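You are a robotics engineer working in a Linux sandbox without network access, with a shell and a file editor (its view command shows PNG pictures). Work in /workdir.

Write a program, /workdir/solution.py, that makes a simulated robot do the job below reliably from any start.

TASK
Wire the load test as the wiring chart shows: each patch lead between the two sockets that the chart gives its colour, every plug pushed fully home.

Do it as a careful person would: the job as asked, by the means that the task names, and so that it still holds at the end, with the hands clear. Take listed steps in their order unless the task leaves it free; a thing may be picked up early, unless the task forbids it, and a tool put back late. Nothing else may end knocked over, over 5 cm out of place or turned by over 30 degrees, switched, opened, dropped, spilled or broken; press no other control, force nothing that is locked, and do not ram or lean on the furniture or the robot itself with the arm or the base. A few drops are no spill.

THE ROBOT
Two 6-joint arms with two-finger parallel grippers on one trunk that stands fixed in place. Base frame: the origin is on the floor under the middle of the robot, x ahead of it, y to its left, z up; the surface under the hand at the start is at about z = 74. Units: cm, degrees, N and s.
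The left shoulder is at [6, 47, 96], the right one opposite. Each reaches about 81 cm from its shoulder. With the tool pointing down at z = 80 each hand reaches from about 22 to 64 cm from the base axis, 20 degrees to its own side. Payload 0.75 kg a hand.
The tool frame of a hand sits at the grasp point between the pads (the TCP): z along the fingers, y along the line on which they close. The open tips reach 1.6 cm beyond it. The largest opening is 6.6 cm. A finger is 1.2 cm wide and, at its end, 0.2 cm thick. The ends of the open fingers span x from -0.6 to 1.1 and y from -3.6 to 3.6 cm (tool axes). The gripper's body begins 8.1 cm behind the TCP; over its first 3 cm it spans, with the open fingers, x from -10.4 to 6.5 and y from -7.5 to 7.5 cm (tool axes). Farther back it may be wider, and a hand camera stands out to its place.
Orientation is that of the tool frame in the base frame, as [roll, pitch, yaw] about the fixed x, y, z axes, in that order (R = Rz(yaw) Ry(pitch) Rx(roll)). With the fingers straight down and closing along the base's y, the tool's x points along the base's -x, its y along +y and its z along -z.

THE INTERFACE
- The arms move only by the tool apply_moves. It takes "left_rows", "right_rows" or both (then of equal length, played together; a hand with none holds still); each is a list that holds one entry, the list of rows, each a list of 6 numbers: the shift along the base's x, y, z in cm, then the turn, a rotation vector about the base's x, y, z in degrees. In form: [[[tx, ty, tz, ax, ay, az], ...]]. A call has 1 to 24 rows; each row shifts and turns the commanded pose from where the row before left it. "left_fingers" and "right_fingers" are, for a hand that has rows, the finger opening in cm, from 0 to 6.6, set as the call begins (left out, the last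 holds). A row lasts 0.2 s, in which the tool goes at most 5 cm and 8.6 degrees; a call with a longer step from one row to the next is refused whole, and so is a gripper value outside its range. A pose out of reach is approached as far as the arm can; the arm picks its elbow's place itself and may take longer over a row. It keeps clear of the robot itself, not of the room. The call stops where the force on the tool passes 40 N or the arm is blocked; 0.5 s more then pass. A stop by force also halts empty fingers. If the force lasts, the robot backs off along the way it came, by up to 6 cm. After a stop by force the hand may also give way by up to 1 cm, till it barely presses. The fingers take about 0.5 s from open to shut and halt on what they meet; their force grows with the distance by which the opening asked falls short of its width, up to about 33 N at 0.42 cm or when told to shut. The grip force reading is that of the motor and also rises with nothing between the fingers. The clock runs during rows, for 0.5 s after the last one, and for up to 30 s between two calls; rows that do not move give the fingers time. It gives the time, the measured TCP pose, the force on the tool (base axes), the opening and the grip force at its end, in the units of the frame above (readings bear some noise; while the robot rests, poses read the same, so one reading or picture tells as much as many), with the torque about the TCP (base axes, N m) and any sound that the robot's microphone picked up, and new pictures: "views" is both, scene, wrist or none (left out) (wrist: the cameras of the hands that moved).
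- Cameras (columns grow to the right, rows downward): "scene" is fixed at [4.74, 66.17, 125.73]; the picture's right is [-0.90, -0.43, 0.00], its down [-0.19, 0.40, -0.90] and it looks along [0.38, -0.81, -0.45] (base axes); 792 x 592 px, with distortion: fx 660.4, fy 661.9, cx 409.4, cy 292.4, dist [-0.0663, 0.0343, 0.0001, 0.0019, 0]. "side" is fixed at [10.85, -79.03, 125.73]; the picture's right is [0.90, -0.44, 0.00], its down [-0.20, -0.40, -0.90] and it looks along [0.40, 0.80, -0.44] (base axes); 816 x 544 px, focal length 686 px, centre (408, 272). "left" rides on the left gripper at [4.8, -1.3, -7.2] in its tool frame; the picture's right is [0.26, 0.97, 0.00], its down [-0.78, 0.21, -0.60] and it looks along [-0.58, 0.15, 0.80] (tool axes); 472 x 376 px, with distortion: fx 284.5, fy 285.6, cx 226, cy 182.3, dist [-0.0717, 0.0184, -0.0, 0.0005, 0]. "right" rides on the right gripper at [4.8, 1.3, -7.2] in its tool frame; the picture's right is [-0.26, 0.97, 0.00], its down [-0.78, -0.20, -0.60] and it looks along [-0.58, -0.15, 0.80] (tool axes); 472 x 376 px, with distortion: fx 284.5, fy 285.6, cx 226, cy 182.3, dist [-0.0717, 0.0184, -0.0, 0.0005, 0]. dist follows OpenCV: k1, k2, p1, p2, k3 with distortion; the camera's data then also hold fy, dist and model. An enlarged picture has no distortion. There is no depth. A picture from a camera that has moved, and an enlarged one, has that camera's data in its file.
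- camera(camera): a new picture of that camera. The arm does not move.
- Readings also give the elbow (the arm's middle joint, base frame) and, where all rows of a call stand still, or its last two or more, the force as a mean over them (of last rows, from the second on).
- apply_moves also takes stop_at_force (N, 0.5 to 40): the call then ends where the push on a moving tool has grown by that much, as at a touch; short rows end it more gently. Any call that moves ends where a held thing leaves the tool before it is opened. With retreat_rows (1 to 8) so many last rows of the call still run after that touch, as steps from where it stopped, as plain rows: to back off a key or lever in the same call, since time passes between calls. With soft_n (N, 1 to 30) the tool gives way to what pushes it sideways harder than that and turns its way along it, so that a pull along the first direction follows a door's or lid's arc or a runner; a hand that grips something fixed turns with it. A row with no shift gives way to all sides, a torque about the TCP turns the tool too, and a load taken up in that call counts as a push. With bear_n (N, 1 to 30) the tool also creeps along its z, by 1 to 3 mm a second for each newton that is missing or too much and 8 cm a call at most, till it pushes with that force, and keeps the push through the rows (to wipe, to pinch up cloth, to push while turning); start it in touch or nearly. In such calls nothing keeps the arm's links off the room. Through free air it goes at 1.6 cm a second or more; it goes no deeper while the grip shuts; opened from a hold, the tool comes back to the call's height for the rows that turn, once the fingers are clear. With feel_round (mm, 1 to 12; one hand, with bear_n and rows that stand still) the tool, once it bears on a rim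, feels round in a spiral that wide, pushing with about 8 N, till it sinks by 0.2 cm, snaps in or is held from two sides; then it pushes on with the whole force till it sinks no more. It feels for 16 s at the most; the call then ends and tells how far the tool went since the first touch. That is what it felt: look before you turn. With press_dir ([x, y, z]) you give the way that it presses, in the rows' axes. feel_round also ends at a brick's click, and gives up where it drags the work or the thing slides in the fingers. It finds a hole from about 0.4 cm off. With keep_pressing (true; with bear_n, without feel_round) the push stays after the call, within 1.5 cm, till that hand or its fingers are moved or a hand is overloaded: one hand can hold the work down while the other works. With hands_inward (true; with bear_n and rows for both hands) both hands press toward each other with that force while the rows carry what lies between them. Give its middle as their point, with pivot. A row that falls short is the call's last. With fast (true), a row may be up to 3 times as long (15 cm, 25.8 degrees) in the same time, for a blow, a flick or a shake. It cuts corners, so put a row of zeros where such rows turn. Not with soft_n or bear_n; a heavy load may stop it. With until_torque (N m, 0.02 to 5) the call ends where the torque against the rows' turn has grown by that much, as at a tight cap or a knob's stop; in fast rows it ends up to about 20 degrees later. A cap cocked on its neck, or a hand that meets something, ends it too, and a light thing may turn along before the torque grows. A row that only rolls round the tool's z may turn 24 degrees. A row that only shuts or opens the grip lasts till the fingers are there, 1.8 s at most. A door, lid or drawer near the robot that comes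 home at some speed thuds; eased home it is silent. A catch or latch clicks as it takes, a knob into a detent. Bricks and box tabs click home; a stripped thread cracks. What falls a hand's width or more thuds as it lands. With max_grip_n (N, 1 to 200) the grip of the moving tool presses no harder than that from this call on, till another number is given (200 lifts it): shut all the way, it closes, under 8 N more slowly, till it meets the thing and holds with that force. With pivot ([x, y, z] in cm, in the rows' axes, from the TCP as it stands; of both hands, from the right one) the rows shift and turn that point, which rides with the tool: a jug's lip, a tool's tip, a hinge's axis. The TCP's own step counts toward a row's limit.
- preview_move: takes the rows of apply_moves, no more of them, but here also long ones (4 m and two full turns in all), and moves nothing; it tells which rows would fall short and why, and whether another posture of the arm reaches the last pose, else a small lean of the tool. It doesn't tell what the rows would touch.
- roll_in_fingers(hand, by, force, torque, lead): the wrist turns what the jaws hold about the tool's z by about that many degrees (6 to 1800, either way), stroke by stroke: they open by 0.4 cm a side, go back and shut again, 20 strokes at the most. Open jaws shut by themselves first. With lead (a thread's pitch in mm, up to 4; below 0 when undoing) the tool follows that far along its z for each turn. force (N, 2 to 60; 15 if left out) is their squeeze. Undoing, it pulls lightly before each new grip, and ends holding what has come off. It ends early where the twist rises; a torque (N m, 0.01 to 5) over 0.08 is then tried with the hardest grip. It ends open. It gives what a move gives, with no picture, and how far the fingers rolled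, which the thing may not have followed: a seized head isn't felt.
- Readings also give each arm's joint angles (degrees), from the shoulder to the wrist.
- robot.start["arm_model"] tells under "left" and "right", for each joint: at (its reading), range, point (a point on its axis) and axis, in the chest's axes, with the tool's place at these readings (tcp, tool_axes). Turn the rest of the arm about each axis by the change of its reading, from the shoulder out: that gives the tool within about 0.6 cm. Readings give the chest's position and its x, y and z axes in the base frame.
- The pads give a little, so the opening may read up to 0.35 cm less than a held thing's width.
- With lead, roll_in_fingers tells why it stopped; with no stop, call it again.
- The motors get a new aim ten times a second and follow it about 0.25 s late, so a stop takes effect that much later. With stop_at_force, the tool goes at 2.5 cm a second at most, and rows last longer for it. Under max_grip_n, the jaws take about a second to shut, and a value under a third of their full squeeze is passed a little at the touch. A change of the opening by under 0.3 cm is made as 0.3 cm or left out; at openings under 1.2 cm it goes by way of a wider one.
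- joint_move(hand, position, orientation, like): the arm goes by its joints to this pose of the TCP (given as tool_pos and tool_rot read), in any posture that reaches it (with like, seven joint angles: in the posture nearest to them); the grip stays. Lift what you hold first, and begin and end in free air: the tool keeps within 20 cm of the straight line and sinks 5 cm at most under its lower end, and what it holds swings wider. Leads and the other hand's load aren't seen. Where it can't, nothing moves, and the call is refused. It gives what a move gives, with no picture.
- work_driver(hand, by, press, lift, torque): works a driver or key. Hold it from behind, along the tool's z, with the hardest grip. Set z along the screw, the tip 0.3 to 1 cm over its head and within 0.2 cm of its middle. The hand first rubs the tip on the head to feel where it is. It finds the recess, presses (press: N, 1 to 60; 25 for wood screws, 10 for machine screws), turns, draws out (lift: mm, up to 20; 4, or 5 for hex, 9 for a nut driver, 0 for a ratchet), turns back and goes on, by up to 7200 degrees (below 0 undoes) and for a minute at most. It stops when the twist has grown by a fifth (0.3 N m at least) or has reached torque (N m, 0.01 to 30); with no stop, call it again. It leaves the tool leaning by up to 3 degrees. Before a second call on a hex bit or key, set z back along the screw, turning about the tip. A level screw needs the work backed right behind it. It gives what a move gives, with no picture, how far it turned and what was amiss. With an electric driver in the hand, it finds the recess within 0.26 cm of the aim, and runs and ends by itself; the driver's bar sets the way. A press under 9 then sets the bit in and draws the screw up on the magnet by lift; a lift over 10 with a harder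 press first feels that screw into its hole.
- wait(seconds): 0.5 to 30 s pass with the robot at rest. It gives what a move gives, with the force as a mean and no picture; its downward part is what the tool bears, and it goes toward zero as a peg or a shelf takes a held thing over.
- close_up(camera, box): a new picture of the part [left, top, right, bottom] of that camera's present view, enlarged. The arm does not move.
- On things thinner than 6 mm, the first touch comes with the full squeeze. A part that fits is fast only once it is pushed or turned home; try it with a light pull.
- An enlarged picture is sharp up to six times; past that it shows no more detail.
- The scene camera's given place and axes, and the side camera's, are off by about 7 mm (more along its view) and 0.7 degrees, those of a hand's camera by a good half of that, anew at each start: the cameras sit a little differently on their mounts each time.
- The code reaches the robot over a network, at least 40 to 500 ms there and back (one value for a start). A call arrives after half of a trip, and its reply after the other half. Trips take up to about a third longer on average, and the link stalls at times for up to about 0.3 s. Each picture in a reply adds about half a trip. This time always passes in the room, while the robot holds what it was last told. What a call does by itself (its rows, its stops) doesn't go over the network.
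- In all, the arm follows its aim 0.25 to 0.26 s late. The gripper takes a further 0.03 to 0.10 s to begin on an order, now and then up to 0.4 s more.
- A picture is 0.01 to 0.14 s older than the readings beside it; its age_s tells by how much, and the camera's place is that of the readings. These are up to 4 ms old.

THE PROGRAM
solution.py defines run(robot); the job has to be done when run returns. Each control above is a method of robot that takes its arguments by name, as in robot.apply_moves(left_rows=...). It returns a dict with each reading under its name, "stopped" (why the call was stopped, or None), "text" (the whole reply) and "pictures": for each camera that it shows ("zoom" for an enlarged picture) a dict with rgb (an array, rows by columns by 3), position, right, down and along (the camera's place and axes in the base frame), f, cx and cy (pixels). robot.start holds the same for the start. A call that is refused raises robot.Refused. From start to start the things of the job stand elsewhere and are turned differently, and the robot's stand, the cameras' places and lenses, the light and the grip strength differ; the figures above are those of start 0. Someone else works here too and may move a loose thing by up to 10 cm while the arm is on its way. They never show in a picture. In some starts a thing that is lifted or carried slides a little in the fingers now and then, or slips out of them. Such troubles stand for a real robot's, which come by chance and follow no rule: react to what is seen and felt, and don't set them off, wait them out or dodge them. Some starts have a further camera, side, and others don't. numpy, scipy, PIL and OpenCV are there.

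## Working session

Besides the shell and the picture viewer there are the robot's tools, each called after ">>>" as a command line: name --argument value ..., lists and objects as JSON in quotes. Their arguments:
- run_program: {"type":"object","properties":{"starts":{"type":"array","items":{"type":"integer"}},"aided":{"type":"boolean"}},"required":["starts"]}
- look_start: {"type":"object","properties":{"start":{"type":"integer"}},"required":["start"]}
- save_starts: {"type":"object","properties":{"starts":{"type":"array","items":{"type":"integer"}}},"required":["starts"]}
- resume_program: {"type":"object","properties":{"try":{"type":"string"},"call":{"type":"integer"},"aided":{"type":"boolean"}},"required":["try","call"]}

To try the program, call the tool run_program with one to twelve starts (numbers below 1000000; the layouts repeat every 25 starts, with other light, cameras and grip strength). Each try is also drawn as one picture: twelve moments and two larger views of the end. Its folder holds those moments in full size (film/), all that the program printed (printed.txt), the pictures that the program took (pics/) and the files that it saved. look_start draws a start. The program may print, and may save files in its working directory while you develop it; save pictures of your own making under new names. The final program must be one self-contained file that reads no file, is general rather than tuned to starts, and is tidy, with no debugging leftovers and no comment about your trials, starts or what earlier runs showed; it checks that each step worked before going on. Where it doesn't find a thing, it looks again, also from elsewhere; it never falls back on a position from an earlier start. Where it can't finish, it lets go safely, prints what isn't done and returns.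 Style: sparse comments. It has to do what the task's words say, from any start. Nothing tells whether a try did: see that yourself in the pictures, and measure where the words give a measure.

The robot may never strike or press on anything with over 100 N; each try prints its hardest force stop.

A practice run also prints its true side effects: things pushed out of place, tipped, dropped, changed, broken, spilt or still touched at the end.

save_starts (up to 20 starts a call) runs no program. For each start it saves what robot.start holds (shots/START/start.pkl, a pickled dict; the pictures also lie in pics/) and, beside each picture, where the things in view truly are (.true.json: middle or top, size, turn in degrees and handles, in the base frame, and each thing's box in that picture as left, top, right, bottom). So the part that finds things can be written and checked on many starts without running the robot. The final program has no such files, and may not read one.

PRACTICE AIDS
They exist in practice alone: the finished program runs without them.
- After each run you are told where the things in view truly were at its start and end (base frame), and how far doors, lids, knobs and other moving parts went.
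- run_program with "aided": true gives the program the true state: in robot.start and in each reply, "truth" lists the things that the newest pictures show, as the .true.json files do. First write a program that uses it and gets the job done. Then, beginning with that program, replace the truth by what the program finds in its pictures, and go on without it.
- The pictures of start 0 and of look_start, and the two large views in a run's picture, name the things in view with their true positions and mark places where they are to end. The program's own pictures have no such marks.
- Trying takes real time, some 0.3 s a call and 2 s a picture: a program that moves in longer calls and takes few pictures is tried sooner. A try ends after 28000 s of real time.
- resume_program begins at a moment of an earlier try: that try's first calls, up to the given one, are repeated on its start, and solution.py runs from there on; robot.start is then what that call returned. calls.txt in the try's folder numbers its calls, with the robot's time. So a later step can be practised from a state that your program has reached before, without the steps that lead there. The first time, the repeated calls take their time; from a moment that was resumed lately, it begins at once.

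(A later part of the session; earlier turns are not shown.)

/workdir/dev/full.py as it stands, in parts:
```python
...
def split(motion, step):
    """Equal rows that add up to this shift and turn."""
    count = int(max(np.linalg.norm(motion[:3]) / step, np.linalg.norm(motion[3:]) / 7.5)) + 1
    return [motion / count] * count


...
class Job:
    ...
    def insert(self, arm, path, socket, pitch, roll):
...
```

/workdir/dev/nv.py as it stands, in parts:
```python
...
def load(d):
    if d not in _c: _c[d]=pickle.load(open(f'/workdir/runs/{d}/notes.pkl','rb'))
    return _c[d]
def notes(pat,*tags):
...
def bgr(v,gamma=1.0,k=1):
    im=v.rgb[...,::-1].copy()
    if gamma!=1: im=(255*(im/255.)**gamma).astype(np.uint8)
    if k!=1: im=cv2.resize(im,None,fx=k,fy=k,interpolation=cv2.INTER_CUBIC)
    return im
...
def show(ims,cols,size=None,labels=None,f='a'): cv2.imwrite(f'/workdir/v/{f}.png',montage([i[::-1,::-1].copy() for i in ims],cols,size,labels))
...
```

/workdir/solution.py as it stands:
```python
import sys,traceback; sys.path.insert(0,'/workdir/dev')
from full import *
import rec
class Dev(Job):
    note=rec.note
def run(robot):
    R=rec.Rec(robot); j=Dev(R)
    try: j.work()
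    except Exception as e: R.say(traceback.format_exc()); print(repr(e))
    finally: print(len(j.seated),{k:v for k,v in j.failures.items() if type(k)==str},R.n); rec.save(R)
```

```bash
cd /workdir; cat dev/truth.py | head -50; python3 - <<'E'
import sys; sys.path.insert(0,'/workdir/dev')
from nv import *
n=notes('016_start3','aim')[2]
for t in n['truth']: print(t)
E
```

```text
import json,glob,numpy as np
def things(s):
    seen={}
    for f in glob.glob(f'/workdir/shots/{s}/pics/*.true.json'):
        for t in json.load(open(f))['things']:
            seen[(t['name'],tuple(t['centre']))]=t
    return list(seen.values())
{'name': 'yellow patch lead', 'centre': [28.9, 30.0, 74.3], 'corners': [[22.7, 31.1, 74.2], [23.4, 27.4, 74.2], [36.9, 28.5, 74.6], [36.4, 33.3, 74.6]], 'top_z': 74.6}
{'name': 'yellow patch plug', 'centre': [39.4, 33.6, 74.6], 'size': [1.2, 1.2, 4.6], 'yaw': -84.0, 'tilt': 90, 'foot_top_z': [74.0, 75.2]}
{'name': 'yellow patch plug', 'centre': [40.0, 28.9, 74.6], 'size': [1.2, 1.2, 4.6], 'yaw': -84.0, 'tilt': 90, 'foot_top_z': [74.0, 75.2]}
{'name': 'red patch lead', 'centre': [35.4, 28.1, 75.6], 'corners': [[29.9, 28.6, 74.6], [38.0, 18.3, 74.6], [45.3, 31.1, 78.1], [32.1, 32.5, 75.5]], 'top_z': 78.1}
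{'name': 'red patch plug', 'centre': [48.4, 31.2, 78.1], 'size': [1.2, 1.2, 4.6], 'yaw': -89.0, 'tilt': 89, 'foot_top_z': [77.4, 78.8]}
{'name': 'red patch plug', 'centre': [39.9, 15.8, 74.6], 'size': [1.2, 1.2, 4.6], 'yaw': -143.0, 'tilt': 90, 'foot_top_z': [73.9, 75.3]}
{'name': 'green patch lead', 'centre': [38.4, 4.1, 74.4], 'corners': [[32.5, 3.2, 74.7], [35.3, -1.0, 74.2], [46.2, 6.1, 74.6], [43.7, 10.2, 74.6]], 'top_z': 74.8}
{'name': 'green patch plug', 'centre': [46.3, 11.8, 74.6], 'size': [1.2, 1.2, 4.6], 'yaw': -58.0, 'tilt': 90, 'foot_top_z': [74.0, 75.2]}
{'name': 'green patch plug', 'centre': [48.9, 7.8, 74.6], 'size': [1.2, 1.2, 4.6], 'yaw': -58.0, 'tilt': 90, 'foot_top_z': [74.0, 75.2]}
{'name': 'black patch lead', 'centre': [27.1, 5.0, 74.3], 'corners': [[20.9, 5.7, 74.2], [33.0, -0.7, 74.6], [35.2, 3.6, 74.6], [22.2, 9.3, 74.2]], 'top_z': 74.6}
{'name': 'black patch plug', 'centre': [38.0, 2.2, 74.6], 'size': [1.2, 1.2, 4.6], 'yaw': -117.0, 'tilt': 90, 'foot_top_z': [74.0, 75.2]}
{'name': 'black patch plug', 'centre': [35.8, -2.1, 74.6], 'size': [1.2, 1.2, 4.6], 'yaw': -117.0, 'tilt': 90, 'foot_top_z': [74.0, 75.2]}
{'name': 'blue patch lead', 'centre': [33.5, -19.7, 74.3], 'corners': [[27.1, -20.7, 74.2], [28.5, -23.9, 74.2], [41.6, -18.9, 74.6], [39.8, -14.5, 74.6]], 'top_z': 74.6}
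{'name': 'blue patch plug', 'centre': [42.7, -13.3, 74.6], 'size': [1.2, 1.2, 4.6], 'yaw': -68.0, 'tilt': 90, 'foot_top_z': [74.0, 75.2]}
{'name': 'blue patch plug', 'centre': [44.5, -17.7, 74.6], 'size': [1.2, 1.2, 4.6], 'yaw': -68.0, 'tilt': 90, 'foot_top_z': [74.0, 75.2]}
{'name': 'burnt power module', 'centre': [34.1, 49.0, 74.9], 'size': [5.8, 3.7, 1.9], 'yaw': -84.0, 'tilt': 0, 'foot_top_z': [74.0, 75.9]}
```

```bash
cd /workdir; grep -n -A22 "def compliance\|def bear\|def push\|def insert" runs/015_start3/solution.py | head -120; cat runs/015_start3/solution.py | head -90
```

```text
20:    def insert(s,arm,colour,socket):
21-        s.hole=hole=np.array([51.6,SY[socket]+5*round((s.sockets[:,1]-SY).mean()/5),78.0])
22-        c,t=s.snap(arm,colour,socket,'far')
23-        yaw=(t['yaw']+90+90)%180-90
24-        if np.linalg.norm(c-hole)>9: raise Failed('lost')
25-        rot=Rot.from_euler('z',-yaw,degrees=True)*arm.rot
26-        for k in range(4):
27-            goal=arm.pos+hole-c-3.1*X
28-            if k: arm.move((goal-2.5*X,rot),(goal,rot),step=1.2,rest=2)
29-            else: arm.move((goal,rot),step=1.2,rest=2)
30-            c,t=s.snap(arm,colour,socket,'near')
31-            if np.abs(c-hole)[1:].max()<.15: break
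32-        C=arm.compliance(arm.pos+arm.rot.apply([0,0,1.4])+2.5*X)[:,0]
33-        load=0; adv=49.3-c[0]+.4; more=7
34-        for k in range(10):
35-            x=arm.pos[0]
36-            r=arm.send(split(C*more+np.r_[adv,0,0,0,0,0],.4)+[np.zeros(6)]*2); load+=more
37-            lead=adv if k==0 else 0
38-            adv=max(arm.pos[0]-x-lead,0); more=4
39-            if k==0:
40-                c,t=s.snap(arm,colour,socket,'contact')
41-                if c[0]<49.55: break
42-            if 'snap' in str(r.get('heard')) or r['stopped']: break
import sys,traceback; sys.path.insert(0,'/workdir/dev')
from full import *
import rec
SY=np.array([21.2,16.8,9.7,5.3,-1.4,-5.8,-10.2,-14.6,-21.0,-25.4])
class Dev(Job):
    note=rec.note
    def read_chart(s):
        y=s.sockets[:,1].mean(); arm=s.arms[int(y<0)]
        v=s.look(arm,[27,y+1.3*arm.side,92],25); s.note('chart',view=v)
        s.note('chartzoom',view=arm.zoom(np.array([[70,y+25,100],[70,y-25,80]]),0))
        return 'red yellow red black yellow black blue green green blue'.split()
    def true_tip(s,arm,colour):
        P=[t for t in s.robot.truth if t['name']==colour+' patch plug']
        t=min(P,key=lambda t:np.linalg.norm(np.array(t['centre'])-arm.pos+[0,0,1.4]))
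        el=np.radians(t['tilt']); yaw=t['yaw']+90
        return np.array(t['centre']),t
    def snap(s,arm,colour,socket,tag):
        v=arm.zoom(np.array([arm.pos+arm.rot.apply([2,0,2.2]),s.sockets[socket]+[0,0,.8]]),15)
        c,t=s.true_tip(arm,colour); s.note(tag,view=v,colour=colour,socket=socket,c=c,yaw=t['yaw'],tilt=t['tilt'],hole=s.hole); return c,t
    def insert(s,arm,colour,socket):
        s.hole=hole=np.array([51.6,SY[socket]+5*round((s.sockets[:,1]-SY).mean()/5),78.0])
        c,t=s.snap(arm,colour,socket,'far')
        yaw=(t['yaw']+90+90)%180-90
        if np.linalg.norm(c-hole)>9: raise Failed('lost')
        rot=Rot.from_euler('z',-yaw,degrees=True)*arm.rot
        for k in range(4):
            goal=arm.pos+hole-c-3.1*X
            if k: arm.move((goal-2.5*X,rot),(goal,rot),step=1.2,rest=2)
            else: arm.move((goal,rot),step=1.2,rest=2)
            c,t=s.snap(arm,colour,socket,'near')
            if np.abs(c-hole)[1:].max()<.15: break
        C=arm.compliance(arm.pos+arm.rot.apply([0,0,1.4])+2.5*X)[:,0]
        load=0; adv=49.3-c[0]+.4; more=7
        for k in range(10):
            x=arm.pos[0]
            r=arm.send(split(C*more+np.r_[adv,0,0,0,0,0],.4)+[np.zeros(6)]*2); load+=more
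            lead=adv if k==0 else 0
            adv=max(arm.pos[0]-x-lead,0); more=4
            if k==0:
                c,t=s.snap(arm,colour,socket,'contact')
                if c[0]<49.55: break
            if 'snap' in str(r.get('heard')) or r['stopped']: break
        if k: s.note('pushed',load=load,heard=r.get('heard'))
        arm.send(split(-C*load,1.5)+[np.zeros(6)]*2)
        c,t=s.snap(arm,colour,socket,'home')
        if c[0]<50.8:
            arm.move((arm.pos-5*X,arm.rot),(arm.pos*[1,1,0]+[-9,0,76.4],arm.rot),step=1.5)
            raise Failed('not home')
def run(robot):
    R=rec.Rec(robot); j=Dev(R)
    try: j.work()
    except Exception as e: R.say(traceback.format_exc()); print(repr(e))
    finally: print(len(j.seated),j.failures,R.n); rec.save(R)
```

```bash
cd /workdir; cat > /tmp/push2.py <<'E'
import sys; sys.path.insert(0,'/workdir/dev')
from nv import *
SY=np.array([21.2,16.8,9.7,5.3,-1.4,-5.8,-10.2,-14.6,-21.0,-25.4])
rows=[]
for p in sorted(glob.glob('/workdir/runs/'+sys.argv[1]+'/notes.pkl')):
    d=p.split('/')[-2]; N=load(d); C=pickle.load(open(f'/workdir/runs/{d}/calls.pkl','rb'))
    last=None
    for n in N:
        if n['tag']=='aim': last=n
        if n['tag']=='pushed' and last is not None:
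            a=last['view'].arm; h=a.name
            if a.width<1.0: last=None; continue
            hole=np.array([51.6,SY[last['socket']]+5*round((n['sockets'][:,1]-SY).mean()/5),78])
            t=min((t for t in last['truth'] if 'plug' in t['name']),key=lambda t:np.linalg.norm(np.array(t['centre'])-hole+[3,0,0]))
            c=np.array(t['centre'])-hole
            p0=np.array(a.reading[0]); s=''
            for k in range(last['n'],n['n']):
                r=C[k][2]
                if h+'_tool_pos' not in r: continue
                F=r.get(h+'_mean force',r[h+'_ft_force'])
                dp=np.array(r[h+'_tool_pos'])-p0
                s+=' %.2f/%d,%d,%d'%(dp[0]+c[0]+51.6-49.3,-F[0],F[1]*a.side,F[2])
            rows.append((hole[1]*a.side,' '.join(map(str,(d[9:],n['n'],h[0],'y%.0f'%(hole[1]*a.side),c[1:],t['yaw']+90,t['tilt'],'OK' if n['heard'] else 'NO',s)))))
            last=None
for r in sorted(rows): print(r[1])
E
python3 /tmp/push2.py '016*'
```

```text
7 216 r y-5 [-0.1  0.3] 0.0 90 NO  0.32/9,5,0 0.47/12,2,1 0.66/17,4,1 0.80/15,-2,1 0.94/6,9,-2
4 29 l y-1 [0. 0.] 0.0 90 OK  0.50/9,3,0 0.95/15,6,0 1.19/20,6,2 1.63/20,2,0
5 188 l y-1 [-0.2  0.1] 1.0 90 NO  0.38/6,1,0 0.75/14,6,0 0.91/16,2,0 1.01/18,0,1 1.06/5,6,1
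7 283 l y-1 [0.1 0.3] 0.0 89 NO  0.47/6,1,1 0.55/16,7,1 0.79/21,8,1 1.07/25,8,1 1.18/-5,-7,-1
3 183 r y0 [0.1 0.1] 0.0 90 OK  0.56/9,5,1 0.89/9,2,-1 1.25/19,7,0 1.76/20,4,0
1 404 r y1 [-0.1  0. ] 0.0 89 OK  0.39/12,7,0 0.53/13,4,0 0.95/18,4,0 1.12/24,8,1 1.64/20,-1,1
1 165 l y4 [-0.1  0. ] 0.0 90 OK  0.53/11,7,1 0.98/10,0,0 1.15/14,0,1 1.22/22,4,1 1.30/26,5,0 1.65/1,2,-1
3 369 l y4 [0.  0.1] 2.0 88 NO  0.47/4,-1,0 0.82/7,-1,0 0.93/24,10,2 1.04/25,8,1 1.10/26,5,0 1.16/1,2,1
4 355 r y6 [-0.1  0.1] 0.0 89 OK  0.47/10,6,1 0.97/7,0,0 1.17/18,6,2 1.64/19,3,0
7 75 r y6 [0.2 0.2] -1.0 90 NO  0.31/9,4,0 0.89/6,-1,-1 0.92/21,8,1 1.03/17,0,0 1.16/20,0,0 1.29/4,5,-1
3 77 l y9 [ 0.  -0.1] 1.0 91 OK  0.53/5,0,0 0.96/9,3,0 1.20/20,7,1 1.66/19,0,1
1 82 r y10 [0.1 0.1] 1.0 90 OK  0.44/8,4,0 0.95/12,4,0 1.04/17,3,2 1.20/19,1,1 1.26/24,2,1 1.67/28,3,0
2 223 l y10 [0.  0.1] 0.0 91 OK  0.44/8,3,0 0.93/9,1,-1 1.12/16,3,0 1.62/18,2,0
5 299 l y10 [0.  0.1] 1.0 91 OK  0.29/9,4,0 0.42/10,0,-1 0.94/12,2,-2 1.18/21,4,-1 1.59/22,0,-1
7 54 l y10 [0. 0.] -1.0 90 OK  0.52/6,1,1 0.86/9,2,0 1.02/16,2,1 1.24/22,5,1 1.68/18,-2,0
2 167 r y10 [0.1 0.1] 0.0 89 OK  0.58/12,6,0 1.06/11,1,0 1.27/20,5,0 1.76/23,5,0
4 291 r y10 [0.1 0. ] 0.0 90 OK  0.13/13,5,4 0.93/8,2,-1 1.21/16,4,1 1.70/19,3,0
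5 60 r y10 [0.  0.2] 1.0 89 OK  0.35/8,3,0 0.90/6,-2,0 1.07/18,3,1 1.63/21,3,0
7 164 r y10 [0.2 0.1] 0.0 90 OK  0.32/7,3,0 0.51/10,3,0 0.90/13,2,0 0.98/19,3,1 1.65/20,2,0
4 242 r y15 [0.1 0. ] 0.0 90 OK  0.55/9,4,1 1.01/9,1,-1 1.23/17,3,0 1.72/17,1,-2
7 252 r y15 [0.1 0.3] 0.0 89 NO  0.10/7,0,0 0.46/9,0,0 0.61/16,3,0 0.79/20,2,0 0.83/26,3,0 1.08/25,1,-1 1.42/27,0,-3 2.37/2,1,0
3 166 r y15 [-0.1  0.1] 1.0 89 OK  0.46/9,2,0 0.70/10,1,1 0.99/15,1,2 1.25/20,2,2 1.81/20,0,0
4 49 l y17 [-0.1  0.1] 0.0 90 OK  0.47/8,2,1 0.94/13,2,1 1.15/16,1,1 1.61/20,2,0
1 300 r y20 [-0.1  0. ] 0.0 90 OK  0.56/8,2,2 0.90/7,0,0 1.18/17,3,3 1.30/20,1,2 1.70/21,0,0
2 32 r y21 [0. 0.] 0.0 92 OK  0.37/8,2,0 0.57/9,0,0 1.11/10,0,0 1.29/23,4,2 1.71/20,0,0
4 225 r y21 [0.1 0. ] 0.0 91 OK  0.44/9,2,0 0.84/7,0,-2 1.10/15,1,0 1.27/20,2,1 1.65/19,0,0
5 84 r y21 [0.1 0.1] 1.0 91 NO  0.03/9,3,0 0.34/9,0,-1 0.68/11,0,-2 0.92/15,0,-1 0.96/22,1,0 1.13/27,1,0 1.23/29,1,0 1.44/30,0,-4
2 188 l y21 [0.  0.1] 0.0 89 OK  0.55/9,2,1 0.83/11,1,0 1.03/16,2,1 1.17/21,2,1 1.34/25,3,0 1.80/22,0,-1
4 65 l y21 [0. 0.] 0.0 90 OK  0.52/9,2,1 0.84/9,1,0 1.13/16,3,0 1.65/19,2,0
5 281 l y21 [-0.2  0. ] 1.0 89 OK  0.37/8,1,0 0.47/10,1,-1 0.93/11,0,0 1.07/22,3,0 1.17/21,0,0 1.23/28,2,0 1.66/27,0,-2
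7 34 l y21 [0.1 0. ] -1.0 90 OK  0.51/10,3,1 0.78/8,0,0 0.98/16,1,0 1.08/20,2,0 1.18/24,1,1 1.31/26,1,2 1.92/21,-2,-1
1 188 l y22 [-0.1  0. ] 0.0 90 NO  0.35/8,2,0 0.48/11,1,0 0.84/14,2,0 0.93/18,0,1 0.98/24,2,2 1.03/26,1,0 1.08/30,1,0 1.46/30,0,-1
2 138 r y25 [-0.1  0. ] 0.0 91 OK  0.36/8,2,0 0.51/10,2,0 0.96/15,0,1 1.14/19,1,1 1.63/19,0,0
4 273 r y25 [0.1 0. ] 0.0 90 OK  0.51/7,1,0 0.82/6,0,0 1.05/15,1,3 1.25/19,1,2 1.73/19,0,0
5 36 r y25 [0.  0.2] 1.0 90 OK  0.34/7,2,0 0.57/12,1,1 0.85/16,2,0 0.96/20,2,3 1.04/27,3,3 1.13/26,0,1 1.27/31,2,1 1.74/29,0,-2
7 124 r y25 [0.1 0.2] 0.0 90 OK  0.42/7,1,1 0.68/10,0,0 0.98/15,0,1 1.16/19,1,1 1.36/23,0,0 1.79/22,-1,-1
1 234 l y26 [-0.1  0.2] 0.0 89 OK  0.41/8,0,0 0.51/9,0,0 0.88/17,1,0 0.99/25,3,2 1.17/23,0,0 1.49/26,0,-1 1.68/34,2,0
3 101 l y27 [-0.1  0.1] 0.0 89 NO  0.44/8,1,0 0.50/11,1,0 0.66/15,2,0 0.71/19,2,0 0.78/24,1,1 0.82/28,1,0 1.02/29,1,0 1.19/32,2,-1
3 35 l y31 [0.  0.1] 1.0 89 NO  0.51/8,1,2 0.63/11,0,0 0.90/13,0,0 0.94/22,1,2 1.00/27,2,1 1.07/30,1,1 1.20/28,0,0 1.44/32,0,-1
```

```bash
cd /workdir; awk '$1>=122 && $1<=136' runs/016_start3/log.txt | grep -v SEARCH | cut -c1-200; awk '$1>=203 && $1<=260' runs/016_start1/log.txt | grep -v SEARCH | cut -c1-180; python3 - <<'E'
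import sys; sys.path.insert(0,'/workdir/dev')
from nv import *
N=[n for n in notes('016_start3','examine','hover','slid') if 122<=n['n']<=132]+[n for n in notes('016_start1','examine','hover','slid') if 203<=n['n']<=212 or 238<=n['n']<=258]
show([bgr(n['view'],.8) for n in N],4,(472,376),[n['id'][3:]+n['tag'] for n in N])
E
```

```text
   122 l [28.74, 31.76, 101.56] [179.6, -3.3, 174.7] F [-3.31, 2.68, -2.51] w 6.6 q4,5 1 83  t 302.8 
122 WIRE colour=red plug=[  0.97  42.48   9.07 -44.  ] socket=2 left grip=[25, 0, 0] roll=0
   123 l [37.62, 10.31, 87.18] [179.2, 13.2, 175.1] F [-3.31, 4.41, 0.52] w 6.6 q4,5 -12 55  t 307.1 
123 EXAMINE  colour=red plug=[  0.97  42.48   9.07 -44.  ] found=[array([  1.  ,  42.48,   9.06, -44.  ])]
123 WAY along=0.00 left=1.30 right=1.30
   124 l [41.85, 10.94, 77.15] [-178.1, 22.0, 140.3] F [0.75, -0.61, 2.13] w 2.6 q4,5 0 22  t 310.0 
124 HOVER  colour=red plug=[  1.    42.39   8.98 -42.8 ] miss=-0.14
   125 l [41.75, 11.08, 75.61] [-178.2, 21.7, 140.2] F [-1.1, 0.6, 0.8] w 2.6 q4,5 0 21 row 11 (left hand): the force on the tool changed by as muc t 313.1 
   126 l [42.44, 10.41, 76.33] [-178.3, 21.9, 140.4] F [-5.06, 5.23, 1.94] w 2.6 q4,5 -1 22  t 314.6 
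126 SLID  colour=red plug=[  1.    42.43   8.94 -43.2 ] slide=0.66
   127 l [42.46, 10.4, 76.34] [-178.3, 21.9, 140.4] F [-4.74, 5.22, 1.85] w 2.6 q4,5 -1 22  t 316.0 
   128 l [42.57, 10.29, 76.47] [-178.3, 22.1, 140.4] F [-4.91, 4.86, 6.52] w 0.75 q4,5 -1 23  t 317.7 
128 GRIP left colour=red gap=0.00
128 TROUBLE text=the red plug is not in the fingers
   129 l [42.62, 10.25, 76.49] [-178.2, 22.2, 140.5] F [-2.74, 1.86, 2.65] w 2.45 q4,5 -1 22  t 319.4 
   130 l [38.44, 11.27, 87.16] [-178.1, 22.3, 140.1] F [4.3, -4.5, -2.8] w 2.45 q4,5 -2 34  t 321.3 
   131 l [29.19, 10.05, 103.01] [178.7, -0.4, 174.9] F [-3.7, 6.53, -2.57] w 6.55 q4,5 0 91  t 323.6 
   132 l [29.54, 0.64, 100.32] [178.1, -3.2, 165.9] F [-4.91, 9.39, -3.14] w 6.55 q4,5 1 102  t 326.6 
   133 l [28.77, 23.99, 102.72] [-179.7, -1.7, 174.8] F [3.77, -3.83, 1.65] w 6.55 q4,5 1 84  t 330.6 
   134 l [35.09, 10.31, 101.12] [178.6, -2.6, 174.7] F [-4.6, 5.94, -2.86] w 6.55 q4,5 0 93  t 333.9 
   135 l [24.18, 41.92, 104.95] [-178.4, -1.0, -176.8] F [3.1, -1.4, 2.9] w 6.55 q4,5 1 91  t 338.1 
   136 r [28.91, -11.56, 101.26] [178.5, 0.0, -172.6] F [-2.79, -4.89, -1.98] w 6.6 q4,5 1 83  t 340.8 
   203 l [28.63, 31.68, 102.83] [178.8, 0.0, 173.0] F [3.25, -2.98, 1.04] w 6.6 q4,5 -1 83  t 533.1 
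203 WIRE colour=red plug=[ 0.94 37.27 -2.92 81.  ] socket=0 left grip=[15, -10, -24] roll=0
   204 l [31.77, -2.38, 86.94] [177.1, 15.5, 171.4] F [-2.58, 7.07, 0.1] w 6.6 q4,5 -15 69  t 538.2 
204 EXAMINE  colour=red plug=[ 0.94 37.27 -2.92 81.  ] found=[array([ 1.  , 37.27, -2.91, 81.2 ])]
204 WAY along=3.00 left=1.30 right=1.30
   205 l [37.72, 0.72, 77.72] [-170.5, 17.9, -119.9] F [-0.05, -0.43, 1.9] w 2.6 q4,5 -21 70  t 542.3 
205 HOVER  colour=red plug=[ 1.   37.27 -2.91 81.2 ] miss=-0.06
   206 l [37.72, 0.88, 77.31] [-170.7, 18.2, -120.0] F [1.9, -2.6, -0.9] w 2.6 q4,5 -21 70 row 3 (left hand): the force on the tool changed by as much t 543.9 
   207 l [37.72, 0.75, 76.08] [-170.5, 17.9, -119.8] F [-2.2, 4.8, 0.4] w 2.6 q4,5 -21 69 row 18 (left hand): the force on the tool changed by as muc t 548.2 
   208 l [37.1, -3.4, 76.79] [-169.7, 17.4, -119.2] F [-4.63, 10.45, 1.83] w 2.6 q4,5 -20 80  t 550.7 
208 SLID  colour=red plug=[ 1.   37.27 -2.76 81.2 ] slide=-3.58
   209 l [37.14, -2.31, 76.35] [-170.2, 17.9, -120.1] F [5.78, -13.07, -3.79] w 2.6 q4,5 -20 76  t 552.6 
209 SLID  colour=red plug=[ 1.   37.27 -2.94 80.  ] slide=0.79
   210 l [37.35, -2.82, 76.83] [-169.6, 17.4, -119.4] F [-5.05, 11.02, 1.69] w 2.6 q4,5 -20 77  t 554.3 
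210 SLID  colour=red plug=[ 1.   37.31 -2.98 78.4 ] slide=-0.48
   211 l [37.4, -3.01, 76.96] [-169.1, 17.0, -119.4] F [-0.2, 0.73, 2.49] w 0.0 q4,5 -20 77  t 556.2 
211 GRIP left colour=red gap=0.00
211 TROUBLE text=the red plug is not in the fingers
   212 l [37.25, -3.11, 76.97] [-169.2, 16.9, -119.5] F [-0.4, 1.25, 1.6] w 2.39 q4,5 -20 77  t 557.9 
   213 l [33.18, -3.56, 87.26] [-169.7, 17.7, -119.6] F [5.6, -12.1, -1.6] w 2.39 q4,5 -20 89  t 559.9 
   214 l [28.69, 0.38, 102.59] [177.6, -2.1, 166.8] F [-2.82, 4.5, -2.95] w 6.6 q4,5 0 107  t 563.2 
214 WIRE colour=red plug=[ 0.94 37.85 -3.21 76.6 ] socket=0 left grip=[15, -10, -24] roll=0
   215 l [32.94, -2.76, 87.64] [178.1, 15.8, 171.6] F [0.87, -0.44, 2.19] w 6.6 q4,5 -15 70  t 568.0 
215 EXAMINE  colour=red plug=[ 0.94 37.85 -3.21 76.6 ] found=[array([ 1.  , 37.92, -3.16, 77.2 ])]
215 WAY along=3.00 left=1.30 right=1.10
   216 l [38.06, 0.41, 77.9] [-170.1, 17.6, -123.9] F [0.09, -1.09, 1.74] w 2.42 q4,5 -21 68  t 572.1 
216 HOVER  colour=red plug=[ 1.   37.92 -3.16 77.2 ] miss=-0.38
   217 l [38.29, -0.18, 77.99] [-169.7, 16.5, -123.5] F [-0.05, -1.3, 2.14] w 2.42 q4,5 -20 69  t 574.6 
217 HOVER  colour=red plug=[ 1.   37.92 -3.16 77.2 ] miss=0.16
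   218 l [38.15, 0.04, 76.69] [-170.3, 16.6, -123.5] F [-3.5, 7.2, 0.7] w 2.42 q4,5 -20 68 row 8 (left hand): the force on the tool changed by as much t 577.2 
   219 l [38.22, 0.0, 76.08] [-170.0, 16.7, -123.5] F [-0.5, 1.8, -0.4] w 2.42 q4,5 -21 67 row 11 (left hand): the force on the tool changed by as muc t 580.1 
   220 l [37.43, -3.26, 76.66] [-169.6, 16.4, -123.1] F [-4.68, 10.75, 2.1] w 2.42 q4,5 -20 75  t 582.5 
220 SLID  colour=red plug=[ 1.   37.74 -3.12 77.2 ] slide=-3.02
   221 l [37.29, -2.93, 76.25] [-169.9, 16.7, -123.6] F [4.97, -10.84, -3.52] w 2.42 q4,5 -20 74  t 584.1 
221 SLID  colour=red plug=[ 1.   37.7  -3.24 76.4 ] slide=0.35
   222 l [37.3, -2.93, 76.29] [-169.8, 16.7, -123.6] F [3.57, -8.3, -3.58] w 2.42 q4,5 -20 74  t 585.7 
   223 l [37.34, -2.93, 76.31] [-169.9, 16.5, -123.6] F [3.71, -8.93, -0.41] w 1.04 q4,5 -20 74  t 587.4 
223 GRIP left colour=red gap=0.00
   224 l [45.52, 25.27, 80.25] [179.6, 11.6, -179.8] F [-4.41, 2.55, 1.4] w 1.04 q4,5 -10 39  t 592.8 
225 AIM  socket=0 pitch=15 miss=[ 2.62  0.79 -0.45] axis=[ 1.57 -1.84] seen=0.85 size=1.02 share=0.99 ahead=0.79
   226 l [47.14, 26.08, 79.82] [179.9, 13.4, 178.9] F [-4.97, 1.9, 1.14] w 1.04 q4,5 -10 36  t 597.9 
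227 AIM  socket=0 pitch=15 miss=[ 0.94  0.05 -0.14] axis=[ 0.21 -0.3 ] seen=0.88 size=1.01 share=0.75 ahead=0.78
   228 l [48.65, 26.18, 79.69] [179.8, 13.1, 178.6] F [-8.37, 0.88, 0.02] w 1.04 q4,5 -9 38  t 603.4 
   229 l [48.75, 26.21, 79.72] [179.7, 13.4, 178.5] F [-9.59, 0.31, -0.59] w 1.04 q4,5 -10 38  t 604.9 
   230 l [49.12, 26.24, 79.8] [179.8, 13.5, 178.4] F [-17.08, 1.71, 0.55] w 1.04 q4,5 -10 38  t 606.7 
   231 l [49.23, 26.23, 79.74] [179.6, 13.2, 178.5] F [-25.62, 3.11, 2.3] w 1.04 q4,5 -10 39  t 608.6 
   232 l [49.41, 26.21, 79.69] [179.5, 13.2, 178.2] F [-23.55, 0.16, 0.86] w 1.04 q4,5 -9 39  t 610.3 
   233 l [49.73, 26.21, 79.69] [179.7, 13.8, 178.3] F [-26.0, 0.74, -1.39] w 1.04 q4,5 -10 38  t 612.1 
   234 l [49.92, 26.2, 79.7] [179.6, 13.7, 178.3] F [-34.51, 2.01, 0.0] w 1.04 q4,5 -10 39  t 613.8 {'heard': 'snap'}
234 PUSHED load=30 heard=True
   235 l [49.91, 26.21, 79.74] [179.6, 13.2, 178.8] F [-5.22, 2.27, 0.02] w 1.04 q4,5 -9 39  t 615.7 
   236 l [49.92, 26.23, 79.74] [179.5, 13.2, 178.7] F [-1.4, 1.0, -0.26] w 2.42 q4,5 -9 40  t 618.3 
   237 l [46.0, 26.44, 90.82] [179.7, 13.6, 178.8] F [5.1, -2.9, -0.7] w 2.42 q4,5 -8 52  t 620.2 
   238 l [29.15, 3.89, 101.59] [177.0, 0.7, 172.5] F [-3.94, 7.01, -2.19] w 6.6 q4,5 -2 96  t 623.0 
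238 WIRE colour=red plug=[  0.88  39.03   1.11 -66.4 ] socket=2 left grip=[25, 0, 0] roll=0
   239 l [34.03, 2.25, 87.78] [178.1, 15.2, 171.7] F [0.5, -0.22, 1.8] w 6.6 q4,5 -15 63  t 626.4 
239 EXAMINE  colour=red plug=[  0.88  39.03   1.11 -66.4 ] found=[array([  0.97,  39.07,   1.09, -65.6 ])]
239 WAY along=-3.50 left=1.30 right=1.30
   240 l [36.39, 5.26, 77.59] [-177.9, 23.2, 114.7] F [-0.11, -0.66, 2.46] w 2.6 q4,5 17 25  t 630.2 
240 HOVER  colour=red plug=[  0.97  39.07   1.09 -65.6 ] miss=0.28
   241 l [36.32, 5.38, 75.63] [-177.9, 22.9, 114.7] F [1.0, -1.1, 0.0] w 2.6 q4,5 19 23 row 15 (left hand): the force on the tool changed by as muc t 634.1 
   242 l [38.51, 1.66, 76.24] [-178.3, 23.0, 114.5] F [-3.65, 5.15, 2.25] w 2.6 q4,5 14 29  t 636.6 
242 SLID  colour=red plug=[  0.97  38.65   0.86 -78.  ] slide=4.00
   243 l [38.5, 1.64, 76.24] [-178.3, 23.0, 114.5] F [-2.07, 4.23, 1.83] w 2.6 q4,5 14 29  t 638.1 
   244 l [38.56, 1.55, 76.3] [-178.6, 23.3, 114.4] F [-0.21, 1.66, 2.88] w 0.99 q4,5 13 29  t 639.9 
244 GRIP left colour=red gap=0.00
   245 l [38.01, 3.35, 78.55] [-178.6, 22.9, 114.3] F [-1.1, 2.1, 0.6] w 0.0 q4,5 14 30 row 3 (left hand): the held thing left the tool; the comman t 641.7 
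245 TROUBLE text=the plug has slipped out of the fingers
   246 l [38.03, 3.36, 78.55] [-178.7, 22.9, 114.2] F [-1.25, 1.67, 0.61] w 2.39 q4,5 13 30  t 643.5 
   247 l [34.53, 4.83, 89.45] [-179.3, 23.1, 114.1] F [3.5, -4.8, -2.1] w 2.39 q4,5 8 40  t 645.4 
   248 l [29.15, 3.8, 102.11] [176.1, 0.9, 172.5] F [-3.45, 7.55, -2.68] w 6.58 q4,5 -2 98  t 648.4 
248 WIRE colour=red plug=[  0.89  38.78   1.37 -77.2 ] socket=2 left grip=[25, 0, 0] roll=0
   249 l [33.16, 2.05, 87.8] [178.3, 15.1, 171.5] F [0.82, 0.0, 1.55] w 6.58 q4,5 -15 63  t 652.2 
249 EXAMINE  colour=red plug=[  0.89  38.78   1.37 -77.2 ] found=[array([  0.99,  38.82,   1.31, -77.2 ])]
249 WAY along=3.00 left=0.95 right=1.30
   250 l [38.74, -0.54, 77.09] [-178.4, 23.1, 103.2] F [0.71, -0.86, 1.99] w 2.21 q4,5 18 37  t 656.2 
250 HOVER  colour=red plug=[  0.99  38.82   1.31 -77.2 ] miss=-0.17
   251 l [38.21, -0.59, 77.31] [-179.5, 22.7, 102.0] F [-1.28, 2.17, 2.04] w 2.21 q4,5 17 36  t 658.7 
251 HOVER  colour=red plug=[  0.99  38.82   1.31 -77.2 ] miss=0.38
   252 l [39.14, -1.36, 77.73] [179.7, 24.4, 101.9] F [0.13, -0.76, 2.14] w 2.21 q4,5 17 36  t 661.2 
252 HOVER  colour=red plug=[  0.99  38.82   1.31 -77.2 ] miss=-0.37
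   253 l [38.36, -0.11, 76.89] [-179.5, 22.1, 102.4] F [-1.8, 2.34, 2.07] w 2.21 q4,5 16 36  t 663.6 
   254 l [38.35, -0.13, 75.52] [-179.5, 22.1, 102.3] F [1.8, -2.8, 0.3] w 2.18 q4,5 17 35 row 12 (left hand): the force on the tool changed by as muc t 666.9 
   255 l [37.8, 1.82, 76.43] [-179.4, 22.4, 102.3] F [4.44, -6.01, -3.62] w 2.21 q4,5 19 32  t 668.9 
255 SLID  colour=red plug=[  0.99  38.7    1.25 -75.6 ] slide=-2.31
   256 l [37.8, 1.83, 76.45] [-179.4, 22.4, 102.3] F [4.33, -6.35, -3.75] w 2.21 q4,5 19 32  t 670.4 
   257 l [37.98, 1.74, 76.9] [-179.5, 23.1, 102.1] F [3.6, -4.91, -2.04] w 0.0 q4,5 19 32  t 672.1 
257 GRIP left colour=red gap=0.00
257 TROUBLE text=the red plug is not in the fingers
   258 l [38.02, 1.79, 76.89] [-179.8, 22.9, 101.9] F [-0.26, 0.76, -0.2] w 2.39 q4,5 19 32  t 674.3 
   259 l [34.69, 3.36, 87.15] [-179.6, 22.5, 102.1] F [4.5, -4.9, -2.6] w 2.39 q4,5 14 41  t 676.2 
   260 l [29.31, 1.95, 102.47] [175.4, 0.9, 172.3] F [-3.95, 8.75, -3.2] w 6.58 q4,5 -3 104  t 679.4 
260 WIRE colour=blue plug=[  0.85  41.78 -20.67  13.  ] socket=6 right grip=[25, 0, 0] roll=0
```

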